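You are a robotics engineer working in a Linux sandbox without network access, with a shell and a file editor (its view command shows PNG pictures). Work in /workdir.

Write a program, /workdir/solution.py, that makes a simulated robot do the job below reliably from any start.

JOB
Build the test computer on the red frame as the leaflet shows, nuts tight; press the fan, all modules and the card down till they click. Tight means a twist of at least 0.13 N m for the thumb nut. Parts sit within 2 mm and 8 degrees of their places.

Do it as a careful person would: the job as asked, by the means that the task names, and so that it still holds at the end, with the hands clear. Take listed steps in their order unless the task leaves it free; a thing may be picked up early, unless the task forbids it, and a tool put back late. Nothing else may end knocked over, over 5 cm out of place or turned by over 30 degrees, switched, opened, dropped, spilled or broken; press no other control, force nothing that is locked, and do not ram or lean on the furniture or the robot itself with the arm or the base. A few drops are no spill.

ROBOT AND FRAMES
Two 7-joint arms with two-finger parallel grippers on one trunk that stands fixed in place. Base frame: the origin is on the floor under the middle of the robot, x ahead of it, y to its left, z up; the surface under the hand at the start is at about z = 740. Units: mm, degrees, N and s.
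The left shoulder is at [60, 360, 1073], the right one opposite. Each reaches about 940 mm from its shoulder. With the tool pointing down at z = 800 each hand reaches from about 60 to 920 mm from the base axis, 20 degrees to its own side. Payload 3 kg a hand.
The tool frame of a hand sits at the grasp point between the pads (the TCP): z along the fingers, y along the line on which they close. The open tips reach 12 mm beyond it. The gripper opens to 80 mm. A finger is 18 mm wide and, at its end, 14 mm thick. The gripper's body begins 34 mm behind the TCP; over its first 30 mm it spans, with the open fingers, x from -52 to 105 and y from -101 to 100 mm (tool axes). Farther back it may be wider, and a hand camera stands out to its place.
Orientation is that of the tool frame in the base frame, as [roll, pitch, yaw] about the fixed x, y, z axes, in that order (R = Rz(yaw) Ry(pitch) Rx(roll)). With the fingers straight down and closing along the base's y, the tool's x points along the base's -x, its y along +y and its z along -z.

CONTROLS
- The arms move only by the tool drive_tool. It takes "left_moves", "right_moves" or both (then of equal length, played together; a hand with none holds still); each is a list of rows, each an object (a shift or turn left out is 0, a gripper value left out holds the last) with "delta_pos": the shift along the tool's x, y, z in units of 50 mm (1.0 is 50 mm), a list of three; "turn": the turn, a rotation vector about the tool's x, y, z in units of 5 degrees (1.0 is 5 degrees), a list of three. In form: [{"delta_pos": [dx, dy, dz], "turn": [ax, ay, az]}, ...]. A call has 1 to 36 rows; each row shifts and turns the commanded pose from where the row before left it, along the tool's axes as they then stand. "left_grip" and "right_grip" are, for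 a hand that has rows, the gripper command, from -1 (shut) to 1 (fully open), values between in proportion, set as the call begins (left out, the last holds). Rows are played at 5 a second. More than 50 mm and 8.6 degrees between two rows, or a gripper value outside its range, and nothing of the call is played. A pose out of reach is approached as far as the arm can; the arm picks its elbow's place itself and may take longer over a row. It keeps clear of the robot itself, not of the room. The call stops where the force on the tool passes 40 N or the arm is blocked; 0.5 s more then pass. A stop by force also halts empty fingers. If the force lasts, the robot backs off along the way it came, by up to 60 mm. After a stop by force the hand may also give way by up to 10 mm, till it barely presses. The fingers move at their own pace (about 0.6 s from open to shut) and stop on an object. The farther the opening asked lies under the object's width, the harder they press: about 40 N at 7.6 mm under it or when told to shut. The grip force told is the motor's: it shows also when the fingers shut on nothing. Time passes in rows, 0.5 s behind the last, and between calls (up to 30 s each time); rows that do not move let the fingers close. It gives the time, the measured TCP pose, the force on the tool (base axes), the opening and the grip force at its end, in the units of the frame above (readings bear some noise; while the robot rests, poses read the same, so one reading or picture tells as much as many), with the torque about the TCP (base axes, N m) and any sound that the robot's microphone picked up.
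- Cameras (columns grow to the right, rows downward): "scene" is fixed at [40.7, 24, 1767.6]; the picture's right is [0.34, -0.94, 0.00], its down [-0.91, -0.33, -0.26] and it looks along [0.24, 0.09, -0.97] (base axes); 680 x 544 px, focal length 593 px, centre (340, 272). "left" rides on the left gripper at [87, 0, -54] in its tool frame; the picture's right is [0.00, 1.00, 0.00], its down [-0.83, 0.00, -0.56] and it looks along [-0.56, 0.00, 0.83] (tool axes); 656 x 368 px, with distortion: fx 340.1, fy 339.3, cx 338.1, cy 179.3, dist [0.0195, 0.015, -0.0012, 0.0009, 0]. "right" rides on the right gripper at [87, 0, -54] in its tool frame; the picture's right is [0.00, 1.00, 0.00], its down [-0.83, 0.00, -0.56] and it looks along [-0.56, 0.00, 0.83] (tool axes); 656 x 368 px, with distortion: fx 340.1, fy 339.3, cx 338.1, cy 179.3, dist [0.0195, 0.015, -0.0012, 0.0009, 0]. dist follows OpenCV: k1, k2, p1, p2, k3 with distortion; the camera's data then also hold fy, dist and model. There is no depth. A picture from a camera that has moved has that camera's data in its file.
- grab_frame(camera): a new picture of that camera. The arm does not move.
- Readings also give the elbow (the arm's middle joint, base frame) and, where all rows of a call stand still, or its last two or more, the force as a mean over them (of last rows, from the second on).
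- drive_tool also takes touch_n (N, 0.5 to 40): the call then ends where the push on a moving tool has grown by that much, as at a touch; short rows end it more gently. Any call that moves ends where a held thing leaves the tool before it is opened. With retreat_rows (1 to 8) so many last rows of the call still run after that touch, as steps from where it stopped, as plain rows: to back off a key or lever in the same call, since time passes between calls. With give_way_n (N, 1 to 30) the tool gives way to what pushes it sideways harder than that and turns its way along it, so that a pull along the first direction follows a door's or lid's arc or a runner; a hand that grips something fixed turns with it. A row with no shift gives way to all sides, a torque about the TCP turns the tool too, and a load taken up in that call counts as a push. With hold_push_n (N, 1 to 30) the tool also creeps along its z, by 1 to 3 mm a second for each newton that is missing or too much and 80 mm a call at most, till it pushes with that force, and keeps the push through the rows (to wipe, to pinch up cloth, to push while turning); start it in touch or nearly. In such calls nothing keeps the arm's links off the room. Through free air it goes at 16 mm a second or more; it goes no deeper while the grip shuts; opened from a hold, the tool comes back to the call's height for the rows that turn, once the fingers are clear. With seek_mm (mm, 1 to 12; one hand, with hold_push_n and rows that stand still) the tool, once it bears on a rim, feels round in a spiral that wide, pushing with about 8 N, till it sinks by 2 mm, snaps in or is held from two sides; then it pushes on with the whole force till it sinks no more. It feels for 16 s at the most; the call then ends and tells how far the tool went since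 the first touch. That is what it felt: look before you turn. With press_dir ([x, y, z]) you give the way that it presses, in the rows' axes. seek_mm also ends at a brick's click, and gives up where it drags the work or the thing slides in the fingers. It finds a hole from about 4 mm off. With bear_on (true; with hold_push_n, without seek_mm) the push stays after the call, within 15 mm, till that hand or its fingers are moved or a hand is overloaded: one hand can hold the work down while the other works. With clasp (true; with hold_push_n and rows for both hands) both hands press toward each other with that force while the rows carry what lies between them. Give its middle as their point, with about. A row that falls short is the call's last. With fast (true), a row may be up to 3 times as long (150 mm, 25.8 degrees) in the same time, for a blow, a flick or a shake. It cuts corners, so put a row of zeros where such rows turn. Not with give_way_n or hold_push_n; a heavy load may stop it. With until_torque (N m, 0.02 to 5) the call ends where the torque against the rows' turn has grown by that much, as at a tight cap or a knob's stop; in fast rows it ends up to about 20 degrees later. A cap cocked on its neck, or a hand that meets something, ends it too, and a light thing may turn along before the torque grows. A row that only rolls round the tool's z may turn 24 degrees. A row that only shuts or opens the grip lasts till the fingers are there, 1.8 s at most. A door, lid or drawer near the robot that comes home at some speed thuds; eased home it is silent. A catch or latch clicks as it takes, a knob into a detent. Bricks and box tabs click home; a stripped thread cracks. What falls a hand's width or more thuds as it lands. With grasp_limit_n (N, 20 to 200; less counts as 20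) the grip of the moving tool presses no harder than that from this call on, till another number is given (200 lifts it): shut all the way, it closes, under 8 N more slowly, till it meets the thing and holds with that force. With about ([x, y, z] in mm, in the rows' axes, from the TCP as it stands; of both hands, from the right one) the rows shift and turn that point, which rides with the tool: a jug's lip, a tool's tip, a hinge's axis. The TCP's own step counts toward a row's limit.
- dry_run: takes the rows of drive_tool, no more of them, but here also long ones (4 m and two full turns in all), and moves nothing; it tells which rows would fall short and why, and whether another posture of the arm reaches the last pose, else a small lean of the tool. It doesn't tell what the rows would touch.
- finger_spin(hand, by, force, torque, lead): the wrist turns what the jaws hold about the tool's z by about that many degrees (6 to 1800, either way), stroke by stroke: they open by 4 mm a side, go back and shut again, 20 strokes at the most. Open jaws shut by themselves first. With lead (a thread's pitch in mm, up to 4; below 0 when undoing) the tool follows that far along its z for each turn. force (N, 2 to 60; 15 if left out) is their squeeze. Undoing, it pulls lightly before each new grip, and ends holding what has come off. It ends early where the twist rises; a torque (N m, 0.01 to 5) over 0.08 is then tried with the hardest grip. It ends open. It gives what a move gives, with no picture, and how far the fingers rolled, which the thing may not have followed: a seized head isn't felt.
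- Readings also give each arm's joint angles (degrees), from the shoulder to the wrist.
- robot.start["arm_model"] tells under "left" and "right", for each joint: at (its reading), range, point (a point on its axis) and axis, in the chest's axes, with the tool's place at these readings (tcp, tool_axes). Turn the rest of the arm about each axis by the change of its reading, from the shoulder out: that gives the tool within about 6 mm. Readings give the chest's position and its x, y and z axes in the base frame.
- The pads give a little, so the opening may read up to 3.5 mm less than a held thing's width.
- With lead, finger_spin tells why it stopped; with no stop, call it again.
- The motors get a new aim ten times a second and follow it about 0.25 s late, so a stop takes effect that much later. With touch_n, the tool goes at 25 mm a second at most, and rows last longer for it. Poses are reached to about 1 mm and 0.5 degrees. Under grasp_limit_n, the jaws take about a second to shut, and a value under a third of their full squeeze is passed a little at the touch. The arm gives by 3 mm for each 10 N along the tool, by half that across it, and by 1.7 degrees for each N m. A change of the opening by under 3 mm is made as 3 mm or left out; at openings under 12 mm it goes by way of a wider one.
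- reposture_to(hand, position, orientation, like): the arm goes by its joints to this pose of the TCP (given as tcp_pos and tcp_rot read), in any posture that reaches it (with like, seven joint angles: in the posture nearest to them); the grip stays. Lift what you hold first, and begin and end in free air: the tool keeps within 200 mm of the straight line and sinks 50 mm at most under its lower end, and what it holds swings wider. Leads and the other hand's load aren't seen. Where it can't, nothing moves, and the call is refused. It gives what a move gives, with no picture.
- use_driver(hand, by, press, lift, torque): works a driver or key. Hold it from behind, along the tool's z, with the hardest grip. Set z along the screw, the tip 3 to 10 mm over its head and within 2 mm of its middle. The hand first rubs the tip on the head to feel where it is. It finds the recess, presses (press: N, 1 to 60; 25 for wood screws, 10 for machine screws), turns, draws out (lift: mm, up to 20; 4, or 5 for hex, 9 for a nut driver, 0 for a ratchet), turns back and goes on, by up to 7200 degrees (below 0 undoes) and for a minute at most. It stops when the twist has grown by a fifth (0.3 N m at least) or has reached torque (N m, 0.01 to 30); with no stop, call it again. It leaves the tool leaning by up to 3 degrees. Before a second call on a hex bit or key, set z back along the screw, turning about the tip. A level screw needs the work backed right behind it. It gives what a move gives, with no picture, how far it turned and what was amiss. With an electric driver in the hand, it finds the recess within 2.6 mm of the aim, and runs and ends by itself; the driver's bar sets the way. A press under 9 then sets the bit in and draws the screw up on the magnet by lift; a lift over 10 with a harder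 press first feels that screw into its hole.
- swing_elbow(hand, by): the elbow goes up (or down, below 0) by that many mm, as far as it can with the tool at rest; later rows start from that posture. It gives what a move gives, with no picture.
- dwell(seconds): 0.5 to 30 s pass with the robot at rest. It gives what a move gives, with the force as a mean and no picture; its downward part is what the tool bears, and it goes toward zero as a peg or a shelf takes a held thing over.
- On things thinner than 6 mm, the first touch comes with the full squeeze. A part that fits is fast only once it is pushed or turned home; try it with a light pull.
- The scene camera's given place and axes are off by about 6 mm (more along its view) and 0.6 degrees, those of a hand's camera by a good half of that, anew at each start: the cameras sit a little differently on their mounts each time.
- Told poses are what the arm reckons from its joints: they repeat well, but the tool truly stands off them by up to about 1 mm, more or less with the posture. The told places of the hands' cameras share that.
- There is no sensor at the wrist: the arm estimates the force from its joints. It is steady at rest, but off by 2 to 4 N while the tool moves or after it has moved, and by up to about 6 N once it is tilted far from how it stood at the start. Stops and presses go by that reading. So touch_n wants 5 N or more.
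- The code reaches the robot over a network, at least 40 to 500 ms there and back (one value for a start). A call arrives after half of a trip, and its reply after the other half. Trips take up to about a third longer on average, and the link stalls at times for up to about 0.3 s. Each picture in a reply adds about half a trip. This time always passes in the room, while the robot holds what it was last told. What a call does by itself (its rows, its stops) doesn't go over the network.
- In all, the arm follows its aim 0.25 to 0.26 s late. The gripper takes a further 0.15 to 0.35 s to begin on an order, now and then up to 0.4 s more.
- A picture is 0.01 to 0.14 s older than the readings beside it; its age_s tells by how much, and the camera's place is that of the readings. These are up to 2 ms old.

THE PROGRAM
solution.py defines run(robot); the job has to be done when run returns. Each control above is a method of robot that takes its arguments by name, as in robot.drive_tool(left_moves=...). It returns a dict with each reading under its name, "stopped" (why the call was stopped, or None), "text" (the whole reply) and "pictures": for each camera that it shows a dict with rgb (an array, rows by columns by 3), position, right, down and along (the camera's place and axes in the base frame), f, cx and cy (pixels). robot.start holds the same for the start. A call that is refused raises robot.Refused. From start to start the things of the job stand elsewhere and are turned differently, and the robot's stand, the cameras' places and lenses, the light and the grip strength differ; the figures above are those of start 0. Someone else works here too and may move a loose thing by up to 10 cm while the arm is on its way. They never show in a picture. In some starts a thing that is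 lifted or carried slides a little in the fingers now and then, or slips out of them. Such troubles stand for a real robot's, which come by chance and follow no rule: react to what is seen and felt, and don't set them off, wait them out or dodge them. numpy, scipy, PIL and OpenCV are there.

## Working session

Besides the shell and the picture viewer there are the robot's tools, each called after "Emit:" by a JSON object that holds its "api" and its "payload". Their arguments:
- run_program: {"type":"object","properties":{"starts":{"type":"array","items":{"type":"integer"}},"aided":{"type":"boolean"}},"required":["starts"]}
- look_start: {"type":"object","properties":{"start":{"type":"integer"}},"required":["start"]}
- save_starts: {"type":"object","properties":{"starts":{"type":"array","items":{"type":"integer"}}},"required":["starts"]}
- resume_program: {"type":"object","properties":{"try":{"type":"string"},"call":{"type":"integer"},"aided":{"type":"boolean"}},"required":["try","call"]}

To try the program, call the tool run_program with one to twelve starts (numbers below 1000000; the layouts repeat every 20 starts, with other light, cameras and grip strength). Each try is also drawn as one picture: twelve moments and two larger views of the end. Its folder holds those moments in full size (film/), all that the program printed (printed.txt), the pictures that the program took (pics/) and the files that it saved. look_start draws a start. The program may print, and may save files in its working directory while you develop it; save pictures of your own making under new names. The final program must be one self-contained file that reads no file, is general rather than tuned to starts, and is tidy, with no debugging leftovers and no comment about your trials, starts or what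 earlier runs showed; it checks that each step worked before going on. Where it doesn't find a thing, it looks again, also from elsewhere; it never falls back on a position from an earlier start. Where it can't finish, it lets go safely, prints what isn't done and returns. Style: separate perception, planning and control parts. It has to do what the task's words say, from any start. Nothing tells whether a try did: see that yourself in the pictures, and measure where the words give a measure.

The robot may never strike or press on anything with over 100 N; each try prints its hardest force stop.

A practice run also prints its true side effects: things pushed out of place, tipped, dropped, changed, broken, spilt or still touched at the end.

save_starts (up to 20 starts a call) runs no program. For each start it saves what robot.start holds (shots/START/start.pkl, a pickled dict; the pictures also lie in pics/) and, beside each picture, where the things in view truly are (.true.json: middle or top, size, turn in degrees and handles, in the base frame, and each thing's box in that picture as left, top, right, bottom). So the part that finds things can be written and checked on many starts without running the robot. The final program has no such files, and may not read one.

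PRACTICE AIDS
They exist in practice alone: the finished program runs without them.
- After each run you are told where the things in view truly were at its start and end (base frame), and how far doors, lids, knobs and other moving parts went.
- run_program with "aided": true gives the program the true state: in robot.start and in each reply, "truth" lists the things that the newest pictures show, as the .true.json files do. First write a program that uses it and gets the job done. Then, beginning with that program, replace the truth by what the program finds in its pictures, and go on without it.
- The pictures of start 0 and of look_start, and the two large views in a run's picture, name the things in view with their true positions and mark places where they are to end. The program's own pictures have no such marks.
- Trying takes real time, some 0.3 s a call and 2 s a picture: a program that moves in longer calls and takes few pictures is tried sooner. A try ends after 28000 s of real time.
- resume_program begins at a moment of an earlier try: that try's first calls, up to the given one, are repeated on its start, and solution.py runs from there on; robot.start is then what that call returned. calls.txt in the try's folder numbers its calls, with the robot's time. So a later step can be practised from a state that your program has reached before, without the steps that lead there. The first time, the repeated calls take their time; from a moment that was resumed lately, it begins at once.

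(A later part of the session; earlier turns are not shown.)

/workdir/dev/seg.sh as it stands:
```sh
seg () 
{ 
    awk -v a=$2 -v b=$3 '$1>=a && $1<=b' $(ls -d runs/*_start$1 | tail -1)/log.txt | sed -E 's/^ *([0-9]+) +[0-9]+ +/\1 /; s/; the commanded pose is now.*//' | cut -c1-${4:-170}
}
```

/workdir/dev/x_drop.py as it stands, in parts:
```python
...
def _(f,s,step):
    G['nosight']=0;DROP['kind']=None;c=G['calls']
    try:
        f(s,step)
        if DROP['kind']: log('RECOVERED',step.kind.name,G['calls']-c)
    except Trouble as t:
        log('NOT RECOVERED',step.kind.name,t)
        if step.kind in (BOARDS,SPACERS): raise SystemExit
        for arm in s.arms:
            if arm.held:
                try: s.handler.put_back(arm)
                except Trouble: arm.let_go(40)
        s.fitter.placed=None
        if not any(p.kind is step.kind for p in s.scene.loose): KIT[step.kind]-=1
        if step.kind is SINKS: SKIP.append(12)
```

```bash
cd /workdir; for d in runs/061_*; do echo "$d $(tail -1 $d/log.txt | cut -c1-40)"; grep -E "DROPPED|RECOVERED" $d/log.txt | sed -E 's/^ *([0-9]+) +[0-9]+ +/ \1 /; s/from \[[^]]*\]//; s/DROPPED //' | cut -c1-130 | paste -sd' ' | sed 's/ RECOVERED/ OK/g; s/NOT OK/FAIL/g' | fold -w 1000; done
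```

```text
runs/061_start500  973 1944  END real 5140
 135 swing board  [([448, 368, 771], 1, 25.0)]  167 OK board 55  283 swing processor  [([336, 480, 750], 0, -85.0)]  320 OK processor 52  335 swing cell  [([401, 7, 758], 2, -43.0)]  514 FAIL clock cell given up  527 swing sink  [([346, 327, 763], 0, -28.0)]  553 OK heat sink 39  615 lift module  [([461, -27, 770], 23, 0.0), ([461, -76, 764], 0, 0.0)]  669 OK memory module 65  682 swing module  [([470, 176, 789], 1, -90.0), ([474, -4, 751], 90, -3.0)]  825 OK memory module 156  931 swing module  []  971 OK power module 57
runs/061_start501 1501 3237  END real 6193
 157 swing board  [([624, 194, 770], 0, 160.0)]  194 OK board 55  472 lift sink  [([372, 175, 761], 10, 47.0)]  504 OK heat sink 45  517 lift fan  [([471, -366, 755], 0, -86.0)]  555 OK fan 51  697 swing module  [([619, -22, 789], 1, -90.0), ([691, -82, 751], 90, -88.0)]  883 OK memory module 199  1079 FAIL drive given up  1101 lift card  []  1455 FAIL card given up
runs/061_start503 1704 3142  END real 9219
 35 swing spacer  [([220, 68, 746], 0, 138.0), ([298, 106, 754], 0, 37.0), ([306, -51, 754], 0, -63.0), ([300, 284, 754], 0, -137.  61 OK spacer 40  424 lift processor  [([312, 413, 755], 14, -87.0)]  522 OK processor 113  541 swing cell  [([490, -5, 760], 90, 98.0)]  607 FAIL clock cell given up  621 swing sink  [([280, 293, 763], 0, 167.0)]  650 OK heat sink 43  665 swing fan  [([427, 17, 776], 153, 90.0)]  1204 FAIL fan given up  1217 swing module  [([458, -4, 777], 90, -48.0), ([461, -126, 764], 0, 0.0)]  1363 OK memory module 159  1376 swing module  [([468, 128, 788], 0, -90.0), ([511, 19, 761], 90, -6.0)]  1551 OK memory module 188  1563 lift drive  [([465, -183, 783], 0, -90.0)]  1591 OK drive 40  1604 lift card  []  1667 OK card 76
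runs/061_start504 2491 5180  END real 12845
 201 swing nut  [([583, 382, 757], 90, 26.0), ([573, 76, 765], 0, 159.0), ([654, 256, 783], 0, -58.0), ([373, 90, 747], 0, 67.0)]  262 OK thumb nut 74  367 swing cell  [([556, 123, 773], 90, 120.0)]  521 FAIL clock cell given up  534 swing sink  [([511, 260, 811], 11, -66.0)]  597 OK heat sink 76  610 swing fan  [([474, -58, 767], 150, -178.0)]  1152 FAIL fan given up  1309 lift module  [([620, 179, 789], 1, -90.0), ([612, -58, 758], 119, 0.0)]  1664 OK memory module 367  1678 swing drive  [([598, -58, 783], 1, -90.0)]  1832 FAIL drive given up  1857 swing card  []  2214 FAIL card given up  2227 swing module  []  2489 OK power module 275
runs/061_start506 1587 3142  END real 8966
 177 lift nut  [([322, -294, 749], 90, -103.0), ([323, -48, 747], 0, -51.0), ([605, 105, 783], 0, 168.0), ([352, -135, 755], 0, -1  208 OK thumb nut 44  299 swing processor  [([490, 71, 780], 19, -101.0)]  346 OK processor 61  360 swing cell  [([723, -151, 742], 90, 174.0)]  605 FAIL clock cell given up  619 lift sink  [([361, 81, 763], 0, 22.0)]  648 OK heat sink 43  663 swing fan  [([630, -246, 772], 132, 7.0)]  1162 FAIL fan given up  1173 lift module  [([561, -176, 770], 22, 0.0), ([561, -225, 764], 4, 0.0)]  1307 OK memory module 145  1320 swing module  [([571, 30, 789], 1, -90.0), ([604, -80, 761], 90, -6.0)]  1413 OK memory module 106  1512 swing module  []  1585 OK power module 87
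runs/061_start508  944 2044  END real 4740
 293 lift processor  [([346, 309, 757], 0, -85.0)]  323 OK processor 44  360 swing sink  [([455, 50, 799], 24, -87.0)]  402 OK heat sink 56  467 swing module  [([517, -145, 751], 90, -2.0), ([511, -226, 764], 0, 0.0)]  542 OK memory module 88  707 FAIL memory module given up  718 lift drive  [([519, -281, 789], 5, -90.0)]  769 OK drive 62  781 lift card  []  837 OK card 68  851 swing module  []  942 OK power module 105
runs/061_start509 1012 1943  END real 4709
 310 lift processor  [([491, 409, 757], 0, -85.0)]  339 OK processor 42  401 swing sink  [([613, 151, 802], 13, -93.0)]  433 OK heat sink 48  499 swing module  [([666, -50, 751], 90, -2.0), ([661, -127, 764], 0, 0.0)]  574 OK memory module 89  631 lift module  [([710, -50, 751], 90, -2.0), ([670, 127, 788], 0, -90.0)]  823 OK memory module 249  836 lift drive  [([670, -183, 790], 8, -90.0)]  896 OK drive 73  908 swing card  []  975 OK card 79
runs/061_start511 1015 2427  END real 5470
 321 lift processor  [([344, 461, 757], 0, -85.0)]  355 OK processor 48  394 swing sink  [([470, 193, 800], 13, -95.0)]  654 FAIL heat sink given up  741 swing module  [([517, 179, 788], 0, -89.0), ([516, -34, 767], 90, -16.0)]  844 OK memory module 120  857 lift drive  [([516, -132, 783], 0, -90.0)]  887 OK drive 43  901 lift card  []  961 OK card 74  976 swing module  []  1013 OK power module 52
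runs/061_start513 1142 2764  END real 5596
 54 swing spacer  [([299, -31, 754], 0, -9.0), ([555, 56, 764], 0, -15.0), ([492, -61, 764], 0, 114.0), ([394, 96, 754], 0, -96.0)  86 OK spacer 45  398 swing processor  [([438, 136, 755], 11, 125.0)]  501 OK processor 121  549 swing sink  [([407, 58, 810], 11, 75.0)]  586 OK heat sink 53  713 swing module  [([518, -23, 789], 1, -90.0), ([514, -205, 751], 90, 0.0)]  867 FAIL memory module given up  900 swing card  []  1100 OK card 213
runs/061_start515  927 1862  END real 4749
 78 swing spacer  [([294, 90, 754], 0, -165.0), ([504, 205, 764], 0, 23.0), ([504, 50, 764], 0, -114.0), ([242, 392, 754], 0, 137.  110 OK spacer 45  374 lift sink  [([354, 287, 763], 0, -102.0)]  405 OK heat sink 45  420 swing fan  [([414, 104, 803], 55, 71.0)]  478 OK fan 73  491 swing module  [([485, 29, 774], 96, -62.0), ([461, -126, 764], 0, 0.0)]  594 OK memory module 116  674 swing drive  [([443, -130, 768], 91, 90.0)]  737 OK drive 76  753 swing card  []  869 OK card 132  883 lift module  []  925 OK power module 56
runs/061_start517 1401 3005  END real 8319
 192 swing nut  [([223, -9, 747], 0, -118.0), ([320, -126, 755], 0, -23.0), ([595, -36, 749], 50, 88.0), ([504, 156, 783], 0, -134  218 OK thumb nut 42  406 swing cell  [([368, 102, 773], 90, -142.0)]  611 FAIL clock cell given up  634 swing sink  [([390, 120, 809], 22, -90.0)]  692 OK heat sink 73  708 swing fan  [([306, -227, 764], 15, 169.0)]  745 OK fan 53  846 lift module  [([469, 78, 789], 2, -90.0), ([461, -157, 758], 118, 0.0)]  1032 OK memory module 198  1048 swing drive  [([461, -149, 783], 3, -92.0)]  1168 OK drive 136  1183 swing card  []  1311 OK card 143  1323 swing module  []  1399 OK power module 88
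runs/061_start519 1137 2532  END real 6093
 189 swing nut  [([271, 53, 747], 0, -8.0), ([321, 82, 755], 0, -123.0), ([461, -65, 786], 0, 62.0), ([554, 56, 783], 0, 54.0)]  216 OK thumb nut 41  511 FAIL clock cell given up  527 swing sink  [([404, 83, 790], 58, 107.0)]  655 OK heat sink 144  670 swing fan  [([409, -260, 766], 25, -176.0)]  704 OK fan 49  812 lift module  [([517, -23, 789], 1, -89.0), ([511, -276, 764], 3, 0.0)]  921 OK memory module 123  934 swing drive  [([499, -260, 783], 0, -89.0)]  972 OK drive 51  1001 swing card  []  1061 OK card 89  1078 swing module  [([365, -167, 759], 102, -109.0)]  1135 OK power module 74
```

```bash
cd /workdir; . dev/seg.sh; grep -n "=== step 10" runs/061_start519/log.txt; seg 519 318 511 170 | grep -v -E "^[0-9]+ (truth|base)" | head -48
```

```text
146: 277  535  === step 10 clock cell real 970
322 stock - [] + cell(621,-111 t2 s36) n 18
330 stock - ['cell'] + cell(464,-377 t0 s31) n 18
330 take cell [ 464.7 -377.8  758.6] t0 right cost 15.4 lean 22 open 16  
334 reloc cell 0.05 [ 0.9  3.  -0.5 -0.3  0.   0.1] t0 
334 TROUBLE Lost the clock cell is not where it was seen
340 stock - [] + cell(624,-115 t3 s30) n 18
340 stock - ['cell'] + cell(624,-115 t3 s30) n 18
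346 stock - [] +  n 18
353 stock - ['cell'] + cell(630,-138 t1 s46) n 18
353 SLIDE cell [ 630.8 -138.6  749.4] sl88 right way [-42.   -0.1   0. ] tool [-1.3 -0.  22.3] lean 14 TRUE[ -83.8 -410.4    0.6] t102 y112.0
358 slid [-0.6 -0.4 66.5]
358 TROUBLE Lost the clock cell has been slid aside
364 stock - [] + cell(633,-131 t1 s39) n 18
364 stock - ['cell'] + cell(633,-131 t1 s39) n 18
368 stock - ['cell'] + cell(588,-171 t105 s25) n 18
375 stock - ['cell'] + cell(593,-244 t3 s29) n 18
383 stock - ['cell'] + cell(470,-65 t1 s21) n 18
391 stock - ['cell'] +  n 17
398 stock - [] + cell(445,64 t0 s31) n 18
405 stock - ['cell'] + cell(465,-373 t0 s23) n 18
411 stock - [] +  n 18
418 stock - ['cell'] + cell(435,-91 t3 s33) n 18
418 take cell [435.  -91.  785.5] t3 right cost 1.4 lean 8 open 16  
421 reloc cell 0.07 [ 0.7  0.1  0.2 -0.  -2.2  2.4] t5 
421 TROUBLE Lost the clock cell is not where it was seen
427 stock - [] + cell(576,-42 t51 s23) n 18
434 stock - ['cell'] + cell(588,-115 t30 s33) n 18
442 stock - ['cell'] + cell(436,-60 t0 s43) n 18
450 stock - ['cell'] + cell(442,85 t90 s31) n 18
456 stock - ['cell'] + cell(404,-190 t91 s21) n 18
463 stock - ['cell'] + cell(383,-477 t2 s22) n 18
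463 take cell [ 383.4 -477.9  748.2] t2 right cost 2.0 lean 7 open 16  
467 reloc cell 0.44 [-0.3 -0.2 -0.7  0.   0.2 -1.2] t2 TRUE[163.8 -70.9   2.5] t102 y112.0
469 reloc cell 0.29 [ 0.4 -0.1 -0.7 -0.  -1.4 -0. ] t3 
476 closed gap 0.0 [-2.2 -3.  24.3] F [ 1.4 -2.4  1.2]
476 TROUBLE Lost the clock cell was missed by the fingers
482 stock - [] + cell(346,-464 t4 s21) n 18
486 stock - ['cell'] + cell(344,-465 t1 s34) n 18
494 stock - ['cell'] + cell(505,64 t0 s25) n 18
501 stock - ['cell'] + cell(440,-469 t6 s21) n 18
501 take cell [ 440.7 -469.2  750.5] t6 right cost 1.4 lean 6 open 16  
505 reloc cell 0.15 [ 2.2  2.4  5.2 -7.  -0.1 -0.1] t13 
505 TROUBLE Lost the clock cell is not where it was seen
511 stock - [] + cell(389,-479 t2 s55) n 18
511 stock - ['cell'] + cell(389,-479 t2 s55) n 18
511 NOT RECOVERED clock cell given up
511 === step 11 heat sink real 3265
511 take sink [316.9 183.2 762.7] t0 left cost 1.9 lean 6 open 63  
```

```bash
cd /workdir; . dev/seg.sh; seg 508 542 707 150 | grep -v -E "^[0-9]+ (truth|base)" | head -36; echo; seg 501 883 1079 150 | grep -v -E "^[0-9]+ (truth|base)" | head -32
```

```text
542 sits True 0.77 [-0.2  0.1  1.1] t0.3 TRUE[-0.5 -0.   0.1] t1 y-90.0
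542 RECOVERED memory module 88
542 === step 14 memory module real 2090
550 stock - [] +  n 18
550 SLIDE module [ 517.  -144.2  750.6] sl6 right way [42.  -1.2  0. ] tool [ 0.   0.  16.4] lean 0 TRUE[ 0.  -0.8  0.4] t90 y-2.0
554 touch_down 1 [  -2.  -172.4  -44.8   -0.4    0.3   -1.8]  -> [  -1.4 -172.5  -51.9   -0.4    0.2   -1.8] F[-0.3  0.7 -1.6] gap 0.0
555 ! drive_tool ['stopped in row 7 (right hand): the force on the tool passed its limit at 40 N (the readings are from after the stop); the commande'
556 slid [ 1.6  0.4 49.4]
556 TROUBLE Lost the memory module has been slid aside
562 stock - [] + module(516,-144 t82 s79) n 18
568 stock - [] +  n 18
568 SLIDE module [ 516.6 -144.3  750. ] sl7 right way [42.  -1.2  0. ] tool [ 0.   0.  16.6] lean 0 TRUE[ 0.4 -0.7  1. ] t90 y-2.0
572 touch_down 1 [  -1.7 -172.7  -44.2   -0.4   -0.2   -1.7]  -> [  -1.6 -172.8  -52.8   -0.4   -0.1   -1.7] F[-0.5 -1.1 -3.2] gap 0.0
574 slid [13.  -0.3 49.5]
574 TROUBLE Lost the memory module has been slid aside
580 stock - [] + module(520,-144 t82 s81) n 18
586 stock - [] +  n 18
586 SLIDE module [ 520.4 -144.6  750.2] sl7 right way [39.  0.  0.] tool [ 0.   0.  16.5] lean 0 TRUE[ 0.6 -0.4  0.8] t90 y-2.0
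590 touch_down 1 [   1.8 -172.1  -44.1   -0.2   -0.    -0.2]  -> [   2.3 -172.2  -52.8   -0.2   -0.    -0.2] F[-2.  -0.9 -3. ] gap 0.0
591 ! drive_tool ['stopped in row 9 (right hand): the force on the tool passed its limit at 40 N (the readings are from after the stop); the commande'
592 slid [ 6.9  1.4 49.4]
592 TROUBLE Lost the memory module has been slid aside
598 stock - [] + module(521,-144 t83 s79) n 18
604 stock - [] +  n 18
604 SLIDE module [ 521.4 -144.8  750.7] sl6 right way [39.  0.  0.] tool [ 0.   0.  16.4] lean 0 TRUE[-0.4 -0.2  0.3] t90 y-2.0
608 touch_down 1 [   2.7 -172.2  -43.8   -0.3   -0.2   -0.2]  -> [   3.  -172.2  -52.9   -0.3   -0.2   -0.2] F[-1.8  1.1 -2.2] gap 0.0
610 slid [38.6  0.5 46.1]
610 TROUBLE Lost the memory module has been slid aside
616 stock - [] + module(524,-144 t81 s80) n 18
622 stock - [] +  n 18
622 SLIDE module [ 524.2 -144.9  751.5] sl8 right way [-132.    -0.1    0. ] tool [ 0.   0.  16.7] lean 0 TRUE[-0.2 -0.1 -0.5] t90 y-2.0
626 touch_down 1 [   5.8 -173.6  -43.5   -0.4    0.  -180. ]  -> [   5.9 -173.2  -52.7   -0.4    0.  -180. ] F[-1.9 -0.9 -3. ] gap 0.0
629 slid [-131.7   -1.8   44.7]
629 TROUBLE Lost the memory module has been slid aside
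635 stock - [] + module(438,-144 t81 s77) n 18
641 stock - [] +  n 18

883 sits True 0.75 [ 0.2 -0.1 -0.6] t2.2 TRUE[ 0.2 -0.2 -0.2] t0 y-90.0
883 RECOVERED memory module 199
883 === step 15 drive real 4037
883 take drive [ 615.8 -332.6  783.4] t0 right cost 0.7 lean 0 open 20  
888 reloc drive 0.76 [-0.9 -0.2  0.2 -0.   0.4 -0.1] t0 TRUE[ 0.8  0.9 -0.6] t0 y-90.0
890 reloc drive 0.75 [ 1.1 -0.2 -0.1  0.  -0.7 -0. ] t0 TRUE[ 0.1  1.1 -0.5] t0 y-90.0
892 closed gap 6.3 [-0.2  0.1  0.4] F [-0.3 -1.4 -0.8]
895 ! reposture_to ['heard: thud', 'stopped (right hand): the held thing left the tool
895 TROUBLE Lost the drive is no longer in the hand
900 stock - [] + drive(601,-218 t112 s67) n 18
906 stock - [] +  n 18
906 SLIDE drive [ 601.7 -218.2  765.7] sl22 right way [14.5 -3.9  0. ] tool [ 0.   0.  22.4] lean 0 TRUE[ 0.3 -0.8  0.3] t114 y90.0
910 touch_down 1 [ -37.1 -196.6  -22.7    0.3   -0.1  164.9]  -> [ -37.4 -197.1  -35.9    0.3    0.   164.9] F[ 0.4 -1.4  0.1] gap 0.0
912 slid [14.5 -4.1 41. ]
912 TROUBLE Lost the drive has been slid aside
918 stock - [] + drive(614,-217 t114 s67) n 18
925 stock - [] +  n 18
925 SLIDE drive [ 614.9 -217.3  764.5] sl24 right way [-18.  -0.   0.] tool [ 0.   0.  22.1] lean 0 TRUE[ 0.1 -0.7  0.5] t113 y90.0
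929 touch_down 1 [ -23.2 -195.   -24.2   -0.3    0.    -0.5]  -> [ -23.1 -195.8  -36.    -0.4   -0.1   -0.5] F[ 1.7 -1.3  3.3] gap 0.0
931 slid [-17.1  -0.1  42.7]
931 TROUBLE Lost the drive has been slid aside
937 stock - [] + drive(598,-211 t110 s62) n 18
943 stock - [] +  n 18
943 SLIDE drive [ 598.7 -211.7  763.4] sl20 right way [-26.1  -7.    0. ] tool [ 0.   0.  21.7] lean 0 TRUE[ 0.3 -2.3  0.6] t111 y90.0
947 touch_down 1 [ -40.  -189.6  -26.1   -0.    -0.2   15. ]  -> [ -40.3 -189.6  -34.4   -0.    -0.2   15. ] F[ 0.6 -1.5 -0.6] gap 0.0
949 slid [-25.5  -6.8  43.9]
949 TROUBLE Lost the drive has been slid aside
955 stock - [] + drive(580,-215 t110 s66) n 18
961 stock - [] +  n 18
961 SLIDE drive [ 580.9 -215.2  764.1] sl20 right way [14.5 -3.9  0. ] tool [ 0.   0.  21.6] lean 0 TRUE[ 0.1 -0.8  0.9] t112 y90.0
965 touch_down 1 [ -58.  -193.1  -25.    -0.3    0.1  164.9]  -> [ -57.6 -194.   -36.1   -0.3    0.1  164.9] F[-0.2 -0.6  0.2] gap 0.0
967 slid [14.1 -4.1 44.5]
```

```bash
cd /workdir; ls src dev; wc -l src/*; cat dev/mk; cat dev/seg.sh
```

```text
dev:
ba.py
base.py
base2.py
build.sh
cases.py
dbg.py
dm.py
e.py
fall.py
from
geo.py
hooks.py
kin.py
lg
mk
mont.py
orth.py
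ov
pl
py
seg.sh
sits.py
sub.py
t_a.py
t_card.py
t_drop.py
t_fall.py
t_find.py
t_more.py
t_plan.py
t_show.py
t_slide.py
t_stray.py
t_sv.py
td.py
tools.py
v.py
v2.py
v3.py
x_common.py
x_drag.py
x_drop.py
x_ends.py
x_out.py
x_press.py
x_sweep.py
x_trail.py

src:
00_head.py
10_geometry.py
20_shapes.py
25_parts.py
26_kinds.py
27_hand.py
30_vision.py
35_finding.py
36_strays.py
38_tracking.py
50_kinematics.py
55_planning.py
56_grasping.py
57_sliding.py
60_arm.py
65_survey.py
70_handling.py
75_fitting.py
80_job.py
    11 src/00_head.py
    98 src/10_geometry.py
   197 src/20_shapes.py
    76 src/25_parts.py
   161 src/26_kinds.py
    40 src/27_hand.py
   260 src/30_vision.py
   333 src/35_finding.py
   137 src/36_strays.py
   175 src/38_tracking.py
    99 src/50_kinematics.py
   118 src/55_planning.py
   341 src/56_grasping.py
   115 src/57_sliding.py
   277 src/60_arm.py
   113 src/65_survey.py
   187 src/70_handling.py
   211 src/75_fitting.py
   139 src/80_job.py
  3088 total
#!/bin/bash
# mk [SCREW=0] [LAST=4] [SKIP=5,6] [RESUME=runs/x/stateNN.pk] [DUMP=0] [EXTRA=file]: builds solution.py with the dev hooks
cd /workdir; SCREW=1;LAST=99;SKIP=;RESUME=;DUMP=1;EXTRA=
for a in "$@"; do eval "$a"; done
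[ -n "$RESUME" ] && RESUME=$(realpath $RESUME)
echo "SCREW=$SCREW;LAST=$LAST;SKIP=[$SKIP];RESUME='$RESUME';DUMP=$DUMP" > /tmp/flags.py
dev/build.sh solution.py /tmp/flags.py dev/hooks.py $EXTRA; python3 -m pyflakes solution.py 2>/dev/null | grep -i undefined; python3 -c "import ast;ast.parse(open('solution.py').read())"
seg () 
{ 
    awk -v a=$2 -v b=$3 '$1>=a && $1<=b' $(ls -d runs/*_start$1 | tail -1)/log.txt | sed -E 's/^ *([0-9]+) +[0-9]+ +/\1 /; s/; the commanded pose is now.*//' | cut -c1-${4:-170}
}
```

```bash
cd /workdir; cat src/80_job.py
```

```text
# ----------------------------------------------------------------------------
# The job
# ----------------------------------------------------------------------------

class Builder:
    def __init__(self, robot):
        readings = dict(robot.start)
        self.arms = [Arm(robot, side, readings) for side in ("right", "left")]
        self.scene = Scene()
        navigator = Navigator(self.scene, self.arms)
        self.pilot, self.planner = Pilot(navigator), Planner(navigator)
        self.slider = Slider(self.planner)
        self.surveyor, self.handler = Surveyor(self.pilot), Handler(self.pilot, self.planner)
        self.fitter = Fitter(self.handler, self.surveyor)

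    def build(self):
        steps = list(STEPS)
        try:
            self.surveyor.survey()
            while steps:
                self.do(steps[0])
                steps.pop(0)
        except Trouble as trouble:
            print(f"Stopped: {trouble}. Not put in: {', '.join(step.kind.name for step in steps)}.")
        self.finish()

    def do(self, step):
        """Goes on with a step, whatever happens on the way, till its part is in or the tries are used up."""
        self.planner.failed, cause = [], None
        for attempt in range(14):
            try:
                self.recover(cause)
                cause = None
                if self.advance(step, attempt):
                    return
            except Trouble as trouble:
                cause = trouble
        raise cause or Trouble(f"the {step.kind.name} could not be brought to its seat")

    def advance(self, step, attempt):
        """Takes the next actions toward a step, and tells whether they finished it."""
        if self.fitter.placed is None:
            arm = next((arm for arm in self.arms if arm.held), None) or self.fetch(step, attempt)
            if arm is None:
                return False
            if arm.held.kind is not step.kind or not self.fitter.put(arm, step):
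                if not self.handler.examine(arm):
                    self.handler.put_back(arm)
                    self.surveyor.find_computer()
                return False
        self.fitter.secure(step)
        return True

    def fetch(self, step, attempt):
        """Takes a part for a step, and returns the arm that holds it ready, or None if it had to be set down first.

        A part that the other hand could only take far off its middle is stood in its holder, to be taken anew.
        """
        part, plan = self.choose(step, attempt)
        if plan is None:
            self.dislodge(step)
        if step.kind is BOARDS and plan.rest is None:
            self.fitter.preview(plan.arm, plan.grip, step)
        if not self.handler.take(part, plan):
            return None
        if plan.rest is not None:
            self.handler.set_down(plan.arm, plan.rest)
            return None
        if plan.meeting is not None:
            self.handler.hand_over(plan.arm, plan.meeting, plan.second)
            if plan.second.grip.pinch.cost <= 3:
                return plan.second.arm
            self.handler.put_back(plan.second.arm)
            return None
        return plan.arm

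    def choose(self, step, attempt):
        """The part to take next, and the plan for it; a caught one goes first, before it works its way farther in."""
        for part in self.scene.caught:
            plan = self.planner.drawing_out(part) if attempt < 3 or part.kind is step.kind else Plan(np.inf)
            if plan.arm:
                return part, plan
        part, plan = self.best_option(step)
        if plan is None or part.score < SURE:
            self.surveyor.search(step.kind, 30 * (attempt % 4))
            part, plan = self.best_option(step)
        return part, plan

    def dislodge(self, step):
        """Slides a part that cannot be taken as it lies; one that cannot be slid either is doubted, and sought anew."""
        parts = sorted((part for part in self.scene.loose if part.kind is step.kind), key=lambda part: -part.score)
        for part in parts:
            slide = self.slider.slide(part, step)
            if slide is not None:
                self.slider.tried.append((part.middle, unit(slide.way)))
                self.handler.slide(part, slide)
                raise Lost("has been slid aside", Part(part.kind, slide.rest), part.middle)
        self.scene.loose = [part for part in self.scene.loose if part not in parts]
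        self.scene.missed += parts
        message = "is out of reach where it lies"
        raise Lost(message, parts[0]) if parts else Trouble(f"no {step.kind.name} is in sight")

    def best_option(self, step):
        seat, best = self.scene.seat(step)[:3, 3], (np.inf, None, None)
        parts = [part for part in self.scene.loose if part.kind is step.kind]
        for part in sorted(parts, key=lambda part: (-self.scene.in_the_way(part), part.tilt > 20,
                                                    np.linalg.norm(part.middle - seat))):
            plan = self.planner.plan(part, step)
            cost = plan.cost + 20 * (part.score < SURE) - 50 * self.scene.in_the_way(part)
            best = min(best, (cost, part, plan), key=lambda entry: entry[0])
            if best[0] < 4:
                break
        return best[1:]

    def recover(self, trouble):
        """Looks again at what a trouble has put in doubt."""
        for arm in self.arms:
            if trouble and arm.held:
                self.handler.watch(arm)
        if isinstance(trouble, Astray):
            self.surveyor.find_computer()
        if isinstance(trouble, Lost):
            self.surveyor.retrace(trouble)

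    def finish(self):
        """Puts back what is still held, and takes the hands away."""
        for arm in self.arms:
            try:
                if self.fitter.placed is not None and arm is self.fitter.arm:
                    self.fitter.release(arm)
                elif arm.held:
                    self.handler.put_back(arm)
                self.pilot.park(arm)
            except Trouble as trouble:
                print(f"The {arm.side} hand is not clear: {trouble}.")


def run(robot):
    Builder(robot).build()
```

```bash
cd /workdir; . dev/seg.sh; seg 501 1095 1200 150 | head -130
```

```text
1097 closed gap 14.6 [-0.3  0.4 -0.1] F [-0.3  1.9 -0.1]
1100 ! drive_tool ['heard: thud, thud, thud']
1101 DROPPED lift card from [ 365. -194.  863.] []
1101 TROUBLE Lost the card is no longer in the hand
1108 stock - [] + card(466,-33 t85 s23) n 18
1108 truth card []
1115 stock - ['card'] +  n 17
1115 truth card []
1120 stock - [] + card(465,-14 t135 s19) n 18
1120 truth card []
1127 stock - ['card'] + card(566,-230 t76 s15) n 18
1127 truth card []
1135 stock - ['card'] +  n 17
1135 truth card []
1142 stock - [] + card(661,-139 t17 s19) n 18
1142 truth card []
1150 stock - ['card'] + card(751,444 t39 s15) n 18
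1150 truth card []
1158 stock - [] +  n 18
1158 truth card []
1165 stock - [] +  n 18
1165 truth card []
1165 take card [751.9 444.3 757.7] t39 left cost 29.0 lean 15 open 33 rest 
1169 reloc card 0.12 [ 0.6  0.  -1.1 -0.2 -2.4 -2.9] t40 
1169 TROUBLE Lost the card is not where it was seen
1176 stock - [] +  n 17
1176 truth card []
1182 stock - [] + card(490,-274 t0 s34) n 18
1182 truth card []
1189 stock - ['card'] + card(755,452 t67 s19) n 18
1189 truth card []
1195 stock - [] +  n 18
1195 truth card []
```

```bash
cd /workdir; cat src/70_handling.py src/57_sliding.py
```

```text
# ----------------------------------------------------------------------------
# Control, third part: taking a part, setting it down and handing it over
# ----------------------------------------------------------------------------

class Handler:
    def __init__(self, pilot, planner):
        self.pilot, self.planner, self.scene = pilot, planner, planner.scene

    def take(self, part, plan):
        """Picks a part up, unless a near look shows that the plan no longer suits it; tells whether it did."""
        arm, grip, expected = plan.arm, plan.grip, part.pose
        cost = self.planner.taking(arm, part, grip)[0]
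        try:
            self.pilot.go(arm, backed(part.pose @ grip.pose, HOVER), plan.opening)
            self.confirm(part, arm.look(), True)
            if (np.linalg.norm(difference(part.pose, expected)) > 10
                    or self.planner.taking(arm, part, grip)[0] > cost + 2):
                return False
            self.approach(arm, part, backed(part.pose @ grip.pose, 14))
            self.confirm(part, arm.look(), False)
            self.close_on(arm, part, grip)
            if part in self.scene.caught:
                self.draw_out(arm, plan.opening)
        except Trouble as trouble:
            self.planner.failed.append((arm, expected @ grip.pose))
            if isinstance(trouble, Lost):
                self.scene.loose.remove(part)
                self.scene.missed.append(trouble.part)
            raise
        self.scene.loose.remove(part)
        arm.move(raised(arm.pose, 22), stride=5, touch_n=25)
        return True

    def other(self, arm):
        return next(other for other in self.planner.arms if other is not arm)

    def draw_out(self, arm, opening):
        """Frees the held part from the board's edge by a long, steady pull, while the other hand holds the frame."""
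        other, start, board = self.other(arm), arm.pose, self.scene.landmark.pose
        ways = np.r_[board[:3, :2].T, -board[:3, :2].T]
        way, free = ways[np.argmax(ways @ (apply(start, arm.held.middle) - board[:3, 3]))], False
        hold = min((backed(self.scene.frame.pose @ HANDLE.pose @ flip, HANDLE.depth) for flip in yaws(180)),
                   key=lambda tool: self.planner.strain(other, tool))
        with contextlib.suppress(Trouble):
            self.pilot.travel(other, raised(hold, HOVER), 2 * HANDLE.width)
            other.move(hold, touch_n=10)
            other.set_gap(0)
            free = HANDLE.feels_right(other.gap) and arm.haul(way, (18, 26), 28)
        if free:
            arm.home = settled(Part(arm.held.kind, arm.pose @ arm.held.pose), self.scene)
            self.scene.dragged.discard(arm.held.kind)
        else:
            if arm.held:
                arm.move(start, stride=3)
            arm.let_go(opening)
            arm.move(raised(arm.pose, HOVER))
        other.set_gap(2 * HANDLE.width)
        self.pilot.park(other)
        if not free:
            raise Trouble("a part stays caught in the board")

    def confirm(self, part, shot, anew):
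        before = Part(part.kind, part.pose)
        if not relocate(part, shot, self.scene, anew):
            raise Lost("is not where it was seen", before)
        part.score = max(part.score, SURE + 0.01)

    @staticmethod
    def approach(arm, part, tool):
        """Comes nearer to a part, feeling for anything in the way."""
        try:
            arm.move(tool, touch_n=10)
        except Trouble as trouble:
            if arm.short:
                raise
            arm.move(backed(arm.pose, 25))
            raise Lost("could not be come near", part) from trouble

    def close_on(self, arm, part, grip):
        """Comes the last bit, feeling for anything in the way, and shuts the fingers on a part."""
        goal, opening = part.pose @ grip.pose, arm.gap
        if np.linalg.norm(difference(backed(goal, 14), arm.pose)) > 1.5:
            self.approach(arm, part, backed(goal, 12))
        if arm.glide(goal, stride=3, touch_n=8):
            arm.settle(goal, 0.5)
            if grip.pinch.low and grip.lift:
                arm.glide(raised(goal, -grip.lift), stride=1, touch_n=6)
        elif np.linalg.norm(difference(goal, arm.pose)[:3]) < 2.5:
            arm.glide(backed(arm.pose, 0.7))
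        else:
            arm.move(backed(arm.pose, 25))
            raise Lost("has something in its way", part)
        part.shots = []
        arm.set_gap(0)
        if arm.gap > grip.pinch.width + 1.5:  # the fingertips may have caught the holder
            arm.set_gap(opening)
            arm.glide(raised(arm.pose, 2))
            arm.set_gap(0)
        if not grip.pinch.feels_right(arm.gap):
            arm.set_gap(opening)
            arm.move(backed(arm.pose, 25))
            raise Lost("was missed by the fingers", part)
        arm.held, arm.pinch = Part(part.kind, pinched(inverse(arm.pose) @ part.pose, grip.pinch)), grip.pinch
        arm.home, arm.idle = part.pose, arm.reading("force")
        arm.firm, arm.examined, arm.clicked = True, False, False

    @staticmethod
    def watch(arm):
        """A shot that shows the held part, whose pose in the hand is corrected by it."""
        shot, before = arm.look(), arm.held.cloud
        view = shot.seen_from(shot.tool)
        seen = refit_held(arm.held, view)
        if arm.gap < SHUT and not (seen and arm.pinch.feels_right(0)):
            arm.lose()
        arm.firm &= seen or arm.pinch.feels_right(arm.gap)
        if edge_on(arm.held) and arm.held.kind is not CELLS:
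            arm.firm &= np.abs(arm.held.cloud - before).max() < 2 and (arm.examined or ends_show(arm.held, view))
        shot.riders.append(Body(arm.held.shape, shot.tool @ arm.held.pose))
        return shot

    def examine(self, arm):
        """The other hand's camera looks at a part that is held edge on; tells whether that has cleared up a doubt."""
        if not edge_on(arm.held):
            return False
        other, before, firm = self.other(arm), arm.held.cloud, arm.firm
        self.pilot.go(arm, placed(DOWN, (430, -50 * arm.inward, CARRYING_HEIGHT + 100)))
        self.pilot.travel(other, aimed(other, apply(arm.pose, arm.held.middle), 260, -34, 90 * other.inward))
        shot = other.look()
        shot.riders += hand_bodies(arm.pose, arm.gap)
        view = shot.seen_from(arm.pose)
        seek_held(arm.held, view, 0)
        seen = seen_in(view, arm.held, []) > SEEN - 0.05
        self.watch(arm)
        arm.firm, arm.examined = seen, np.abs(arm.held.cloud - before).max() < 2
        return seen and not (firm and arm.examined)

    def set_down(self, arm, rest):
        """Lets the held part go where it touches the mat in this pose."""
        self.pilot.go(arm, raised(rest @ arm.grip.pose, 25))
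        self.watch(arm)
        if arm.glide(raised(rest @ arm.grip.pose, 8), stride=4, touch_n=8):
            arm.touch_down(10, 6)
        arm.relieve()
        part = Part(arm.held.kind, arm.pose @ arm.held.pose)
        arm.let_go(arm.grip.openings[1])
        part.pose = settled(part, self.scene)
        self.scene.loose.append(part)
        arm.move(raised(arm.pose, 25), stride=10)

    def slide(self, part, slide):
        """Lays the shut fingertips on a part and draws it along; where it has gone remains to be seen."""
        arm = slide.arm
        self.pilot.go(arm, raised(slide.tool, HOVER), 0)
        self.scene.loose.remove(part)
        if arm.glide(raised(slide.tool, 8), touch_n=8):
            arm.touch_down(14, 5)
            arm.drive([{}] * 5 + arm.rows_to(shift(*slide.way) @ arm.pose, 4), hold_push_n=6, touch_n=18,
                      press_dir=(-UP @ arm.pose[:3, :3]).tolist())
        arm.glide(raised(arm.pose, HOVER), stride=15, touch_n=25)

    def put_back(self, arm):
        """Sets the held part down where it came from, or else wherever it can be as it is held."""
        rest = self.planner.way_back(arm)
        if rest is None:
            raise Trouble(f"there is no place to set the {arm.held.kind.name} down")
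        self.planner.failed.append((arm, arm.home @ arm.grip.pose))
        self.set_down(arm, rest)

    def hand_over(self, giver, meeting, second):
        """The other hand takes the held part in the air."""
        taker, grip = second.arm, second.grip
        self.pilot.go(giver, meeting @ giver.grip.pose)
        self.watch(giver)
        part, shots = Part(giver.held.kind, giver.pose @ giver.held.pose), []
        self.pilot.travel(taker, backed(part.pose @ grip.pose, 2 * HOVER), second.opening)
        for back, leeway in ((HOVER, 4), (14, 1.5)):
            taker.move(backed(part.pose @ grip.pose, back), touch_n=12)
            shots.append(taker.look())
            if fit(part, shots, np.full(6, leeway), hand_bodies(giver.pose, giver.gap), (12, 5, 3, 2)) < SEEN - 0.1:
                taker.move(backed(taker.pose, 2 * HOVER - back))
                raise Trouble(f"the {part.kind.name} is not seen in the other hand")
        self.close_on(taker, part, grip)
        taker.home = self.scene.free_stand(part.kind) if part.kind.stands else self.scene.upright_at(part.kind, giver.home)
        giver.let_go(giver.grip.openings[1])
        giver.move(backed(giver.pose, 20), stride=8)
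        giver.move(backed(giver.pose, 2 * HOVER - 20))
        self.pilot.park(giver)
# ----------------------------------------------------------------------------
# Planning, fourth part: sliding a part that cannot be taken where it lies
# ----------------------------------------------------------------------------

class Relief:
    """The heights of all that lies round a part, which tell quickly whether there is room for it and for a hand."""

    CELL, REACH = 1.5, 330

    def __init__(self, scene, part):
        self.corner, steps = part.middle[:2] - self.REACH, np.arange(0, 2 * self.REACH, self.CELL)
        grid = np.stack(np.meshgrid(steps, steps, indexing="ij"), -1)
        heights = scene.heights(grid.reshape(-1, 2) + self.corner, scene.obstacles(part))[0].reshape(grid.shape[:2])
        self.heights = {margin: cv2.dilate(heights, np.ones((2 * margin + 1,) * 2)) for margin in (0, 1, 4)}

    def over(self, points, margin=0):
        """How high points lie over all that is within so many cells of them."""
        cells = np.clip(((points[..., :2] - self.corner) / self.CELL + 0.5).astype(int), 0, len(self.heights[0]) - 1)
        return points[..., 2] - self.heights[margin][cells[..., 0], cells[..., 1]]

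    def clears(self, tool, gap, shifts):
        """For each shift of a tool pose, whether the hand is clear there."""
        tips, palm = (apply(tool, cloud) + shifts[:, None] for cloud in underside(round(gap)))
        return (self.over(tips, 1).min(1) > 0.5) & (self.over(palm, 4).min(1) > 3)


class Slide:
    """Who puts the shut fingertips on a part and in which pose, by how much they move, and how the part then lies."""

    def __init__(self, arm, tool, way, rest):
        self.arm, self.tool, self.way, self.rest = arm, tool, way, rest


class Slider:
    def __init__(self, planner):
        self.planner, self.scene = planner, planner.scene
        self.tried = []  # where parts have been slid from, and in which direction

    def tracks(self, part, relief):
        """For each direction in which a part is free to slide, the level shifts by which it can."""
        sunk, long = (relief.over(part.cloud) < -2).mean(), part.pose[:3, :3] @ part.kind.along
        angles = [bearing(self.scene.mat.pose[:3, 0]) + angle for angle in range(0, 360, 15)]
        for angle in angles + [bearing(long), bearing(-long)] * (part.shape.radius > 40):
            ways = np.outer(np.arange(3, 170, 3), turn("z", angle)[:3, 0])
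            ground = apply(inverse(self.scene.mat.pose), part.middle + ways)[:, :2]
            free = (relief.over(part.cloud + ways[:, None]) < -2).mean(1) < sunk + 0.02
            free &= ((ground > TABLE[0] + 40) & (ground < TABLE[1] - 40)).all(1)
            if free[:4].all():
                yield ways[np.logical_and.accumulate(free)][::-2][::-1]

    @staticmethod
    def takeable(lying, shifts, relief):
        """For each shift of a lying part, whether it fits there and there is room for a grip on it."""
        spins = [cell_spin(angle) for angle in range(0, 180, 30)] if lying.kind is CELLS else [np.eye(4)]
        tools = {(grip.pinch, *np.round(3 * tool[:2, 1:3].ravel())): (raised(tool, 3), grip.openings[0])
                 for spin in spins for grip in grips(Part(lying.kind, lying.pose @ spin))[::-1]
                 for tool in [lying.pose @ spin @ grip.pose] if grip.lift == 0 and lean_of(tool) < 24}
        open_to = np.zeros(len(shifts), bool)
        fits = relief.over(lying.cloud + shifts[:, None]).min(1) > -2
        for tool, opening in tools.values():
            open_to[fits & ~open_to] = relief.clears(tool, opening, shifts[fits & ~open_to])
        return open_to

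    def goals(self, part, relief):
        """Shifts after which a part lies at rest, each with its cost, which is high unless it could then be taken."""
        lying, goals, tracks = Part(part.kind, laid_flat(part)), [], list(self.tracks(part, relief))
        ways, core = np.concatenate([np.zeros((0, 3)), *tracks]), lying.middle + (lying.cloud - lying.middle) * (0.5, 0.5, 1)
        shifts = ways - np.outer(relief.over(core + ways[:, None]).min(1), UP)
        results = iter(zip(shifts, self.takeable(lying, shifts, relief)))
        for track in tracks:
            again = sum(np.linalg.norm(start - part.middle) < 15 and unit(track[0]) @ direction > 0.8
                        for start, direction in self.tried)
            ends, good = zip(*itertools.islice(results, len(track)))
            for i, (way, end) in enumerate(zip(track, ends)):
                doubt = 6 - sum(good[max(i - 2, 0):i + 3]) - (i == len(track) - 1)
                cost = np.linalg.norm(way) / 20 + 1.5 * doubt if good[i] else 40 - np.linalg.norm(way) / 20
                goals.append((cost + 8 * again, way, shift(*end) @ lying.pose))
        return sorted(goals, key=lambda goal: goal[0])

    def touch(self, part, way, rest, relief):
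        """The best arm and pose for fingertips that lie on a part and go along with it, if there are any."""
        reach, best = ((part.cloud - part.middle) @ unit(way)).max(), (np.inf, None, None)
        sinking = max(part.cloud[:, 2].max() - apply(rest, part.kind.cloud)[:, 2].max(), 0) / 2
        shifts = np.r_[np.linspace(0, way, int(np.linalg.norm(way) / 6) + 2), [way - sinking * UP]]
        options = [((pitch / 25) ** 2 + (roll / 12) ** 2 + 3 * ahead, ahead, turn("z", yaw) @ turn([roll, pitch, 0]) @ DOWN)
                   for ahead, pitch, roll in itertools.product((0, 0.4, 0.7), (0, 15, -15, 30, -30, 45, -45), (0, 15, -15))
                   for yaw in bearing(way) + np.arange(0, 360, 30)]
        for cost, ahead, tool in sorted(options, key=lambda option: option[0]):
            if cost > best[0] - 1.5:
                break
            tips = apply(tool, underside(0)[0])
            spot = part.middle + ahead * reach * unit(way) - tips[tips[:, 2] < tips[:, 2].min() + 1].mean(0)
            rise = max((self.scene.heights(tips + spot, [part])[0] - (tips + spot)[:, 2]).max(), 0)
            tool = placed(tool, spot + rise * UP)
            if relief.clears(tool, 0, shifts[:1])[0] and relief.clears(tool, 0, shifts).all():
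                for arm in self.planner.arms:
                    strain = sum(self.planner.strain(arm, shift(*step) @ tool) for step in (0 * UP, way, HOVER * UP))
                    best = min(best, (cost + strain / 2, arm, tool), key=lambda entry: entry[0])
        return best[1:]

    def slide(self, part, step):
        """The best way to slide a part to where it can be taken, or else as far as it goes; None if there is none."""
        start, relief, fallback, tries = part.pose, Relief(self.scene, part), None, collections.Counter()
        for _, way, rest in self.goals(part, relief):
            direction = round(bearing(way) / 30)
            if tries[direction] < 2 and tries.total() < (6 if fallback else 16):
                tries[direction] += 1
                arm, tool = self.touch(part, way, rest, relief)
                if arm:
                    part.pose = rest
                    cost, part.pose = self.planner.plan(part, step).cost, start
                    if cost < np.inf:
                        return Slide(arm, tool, way, rest)
                    fallback = fallback or Slide(arm, tool, way, rest)
        return fallback
```

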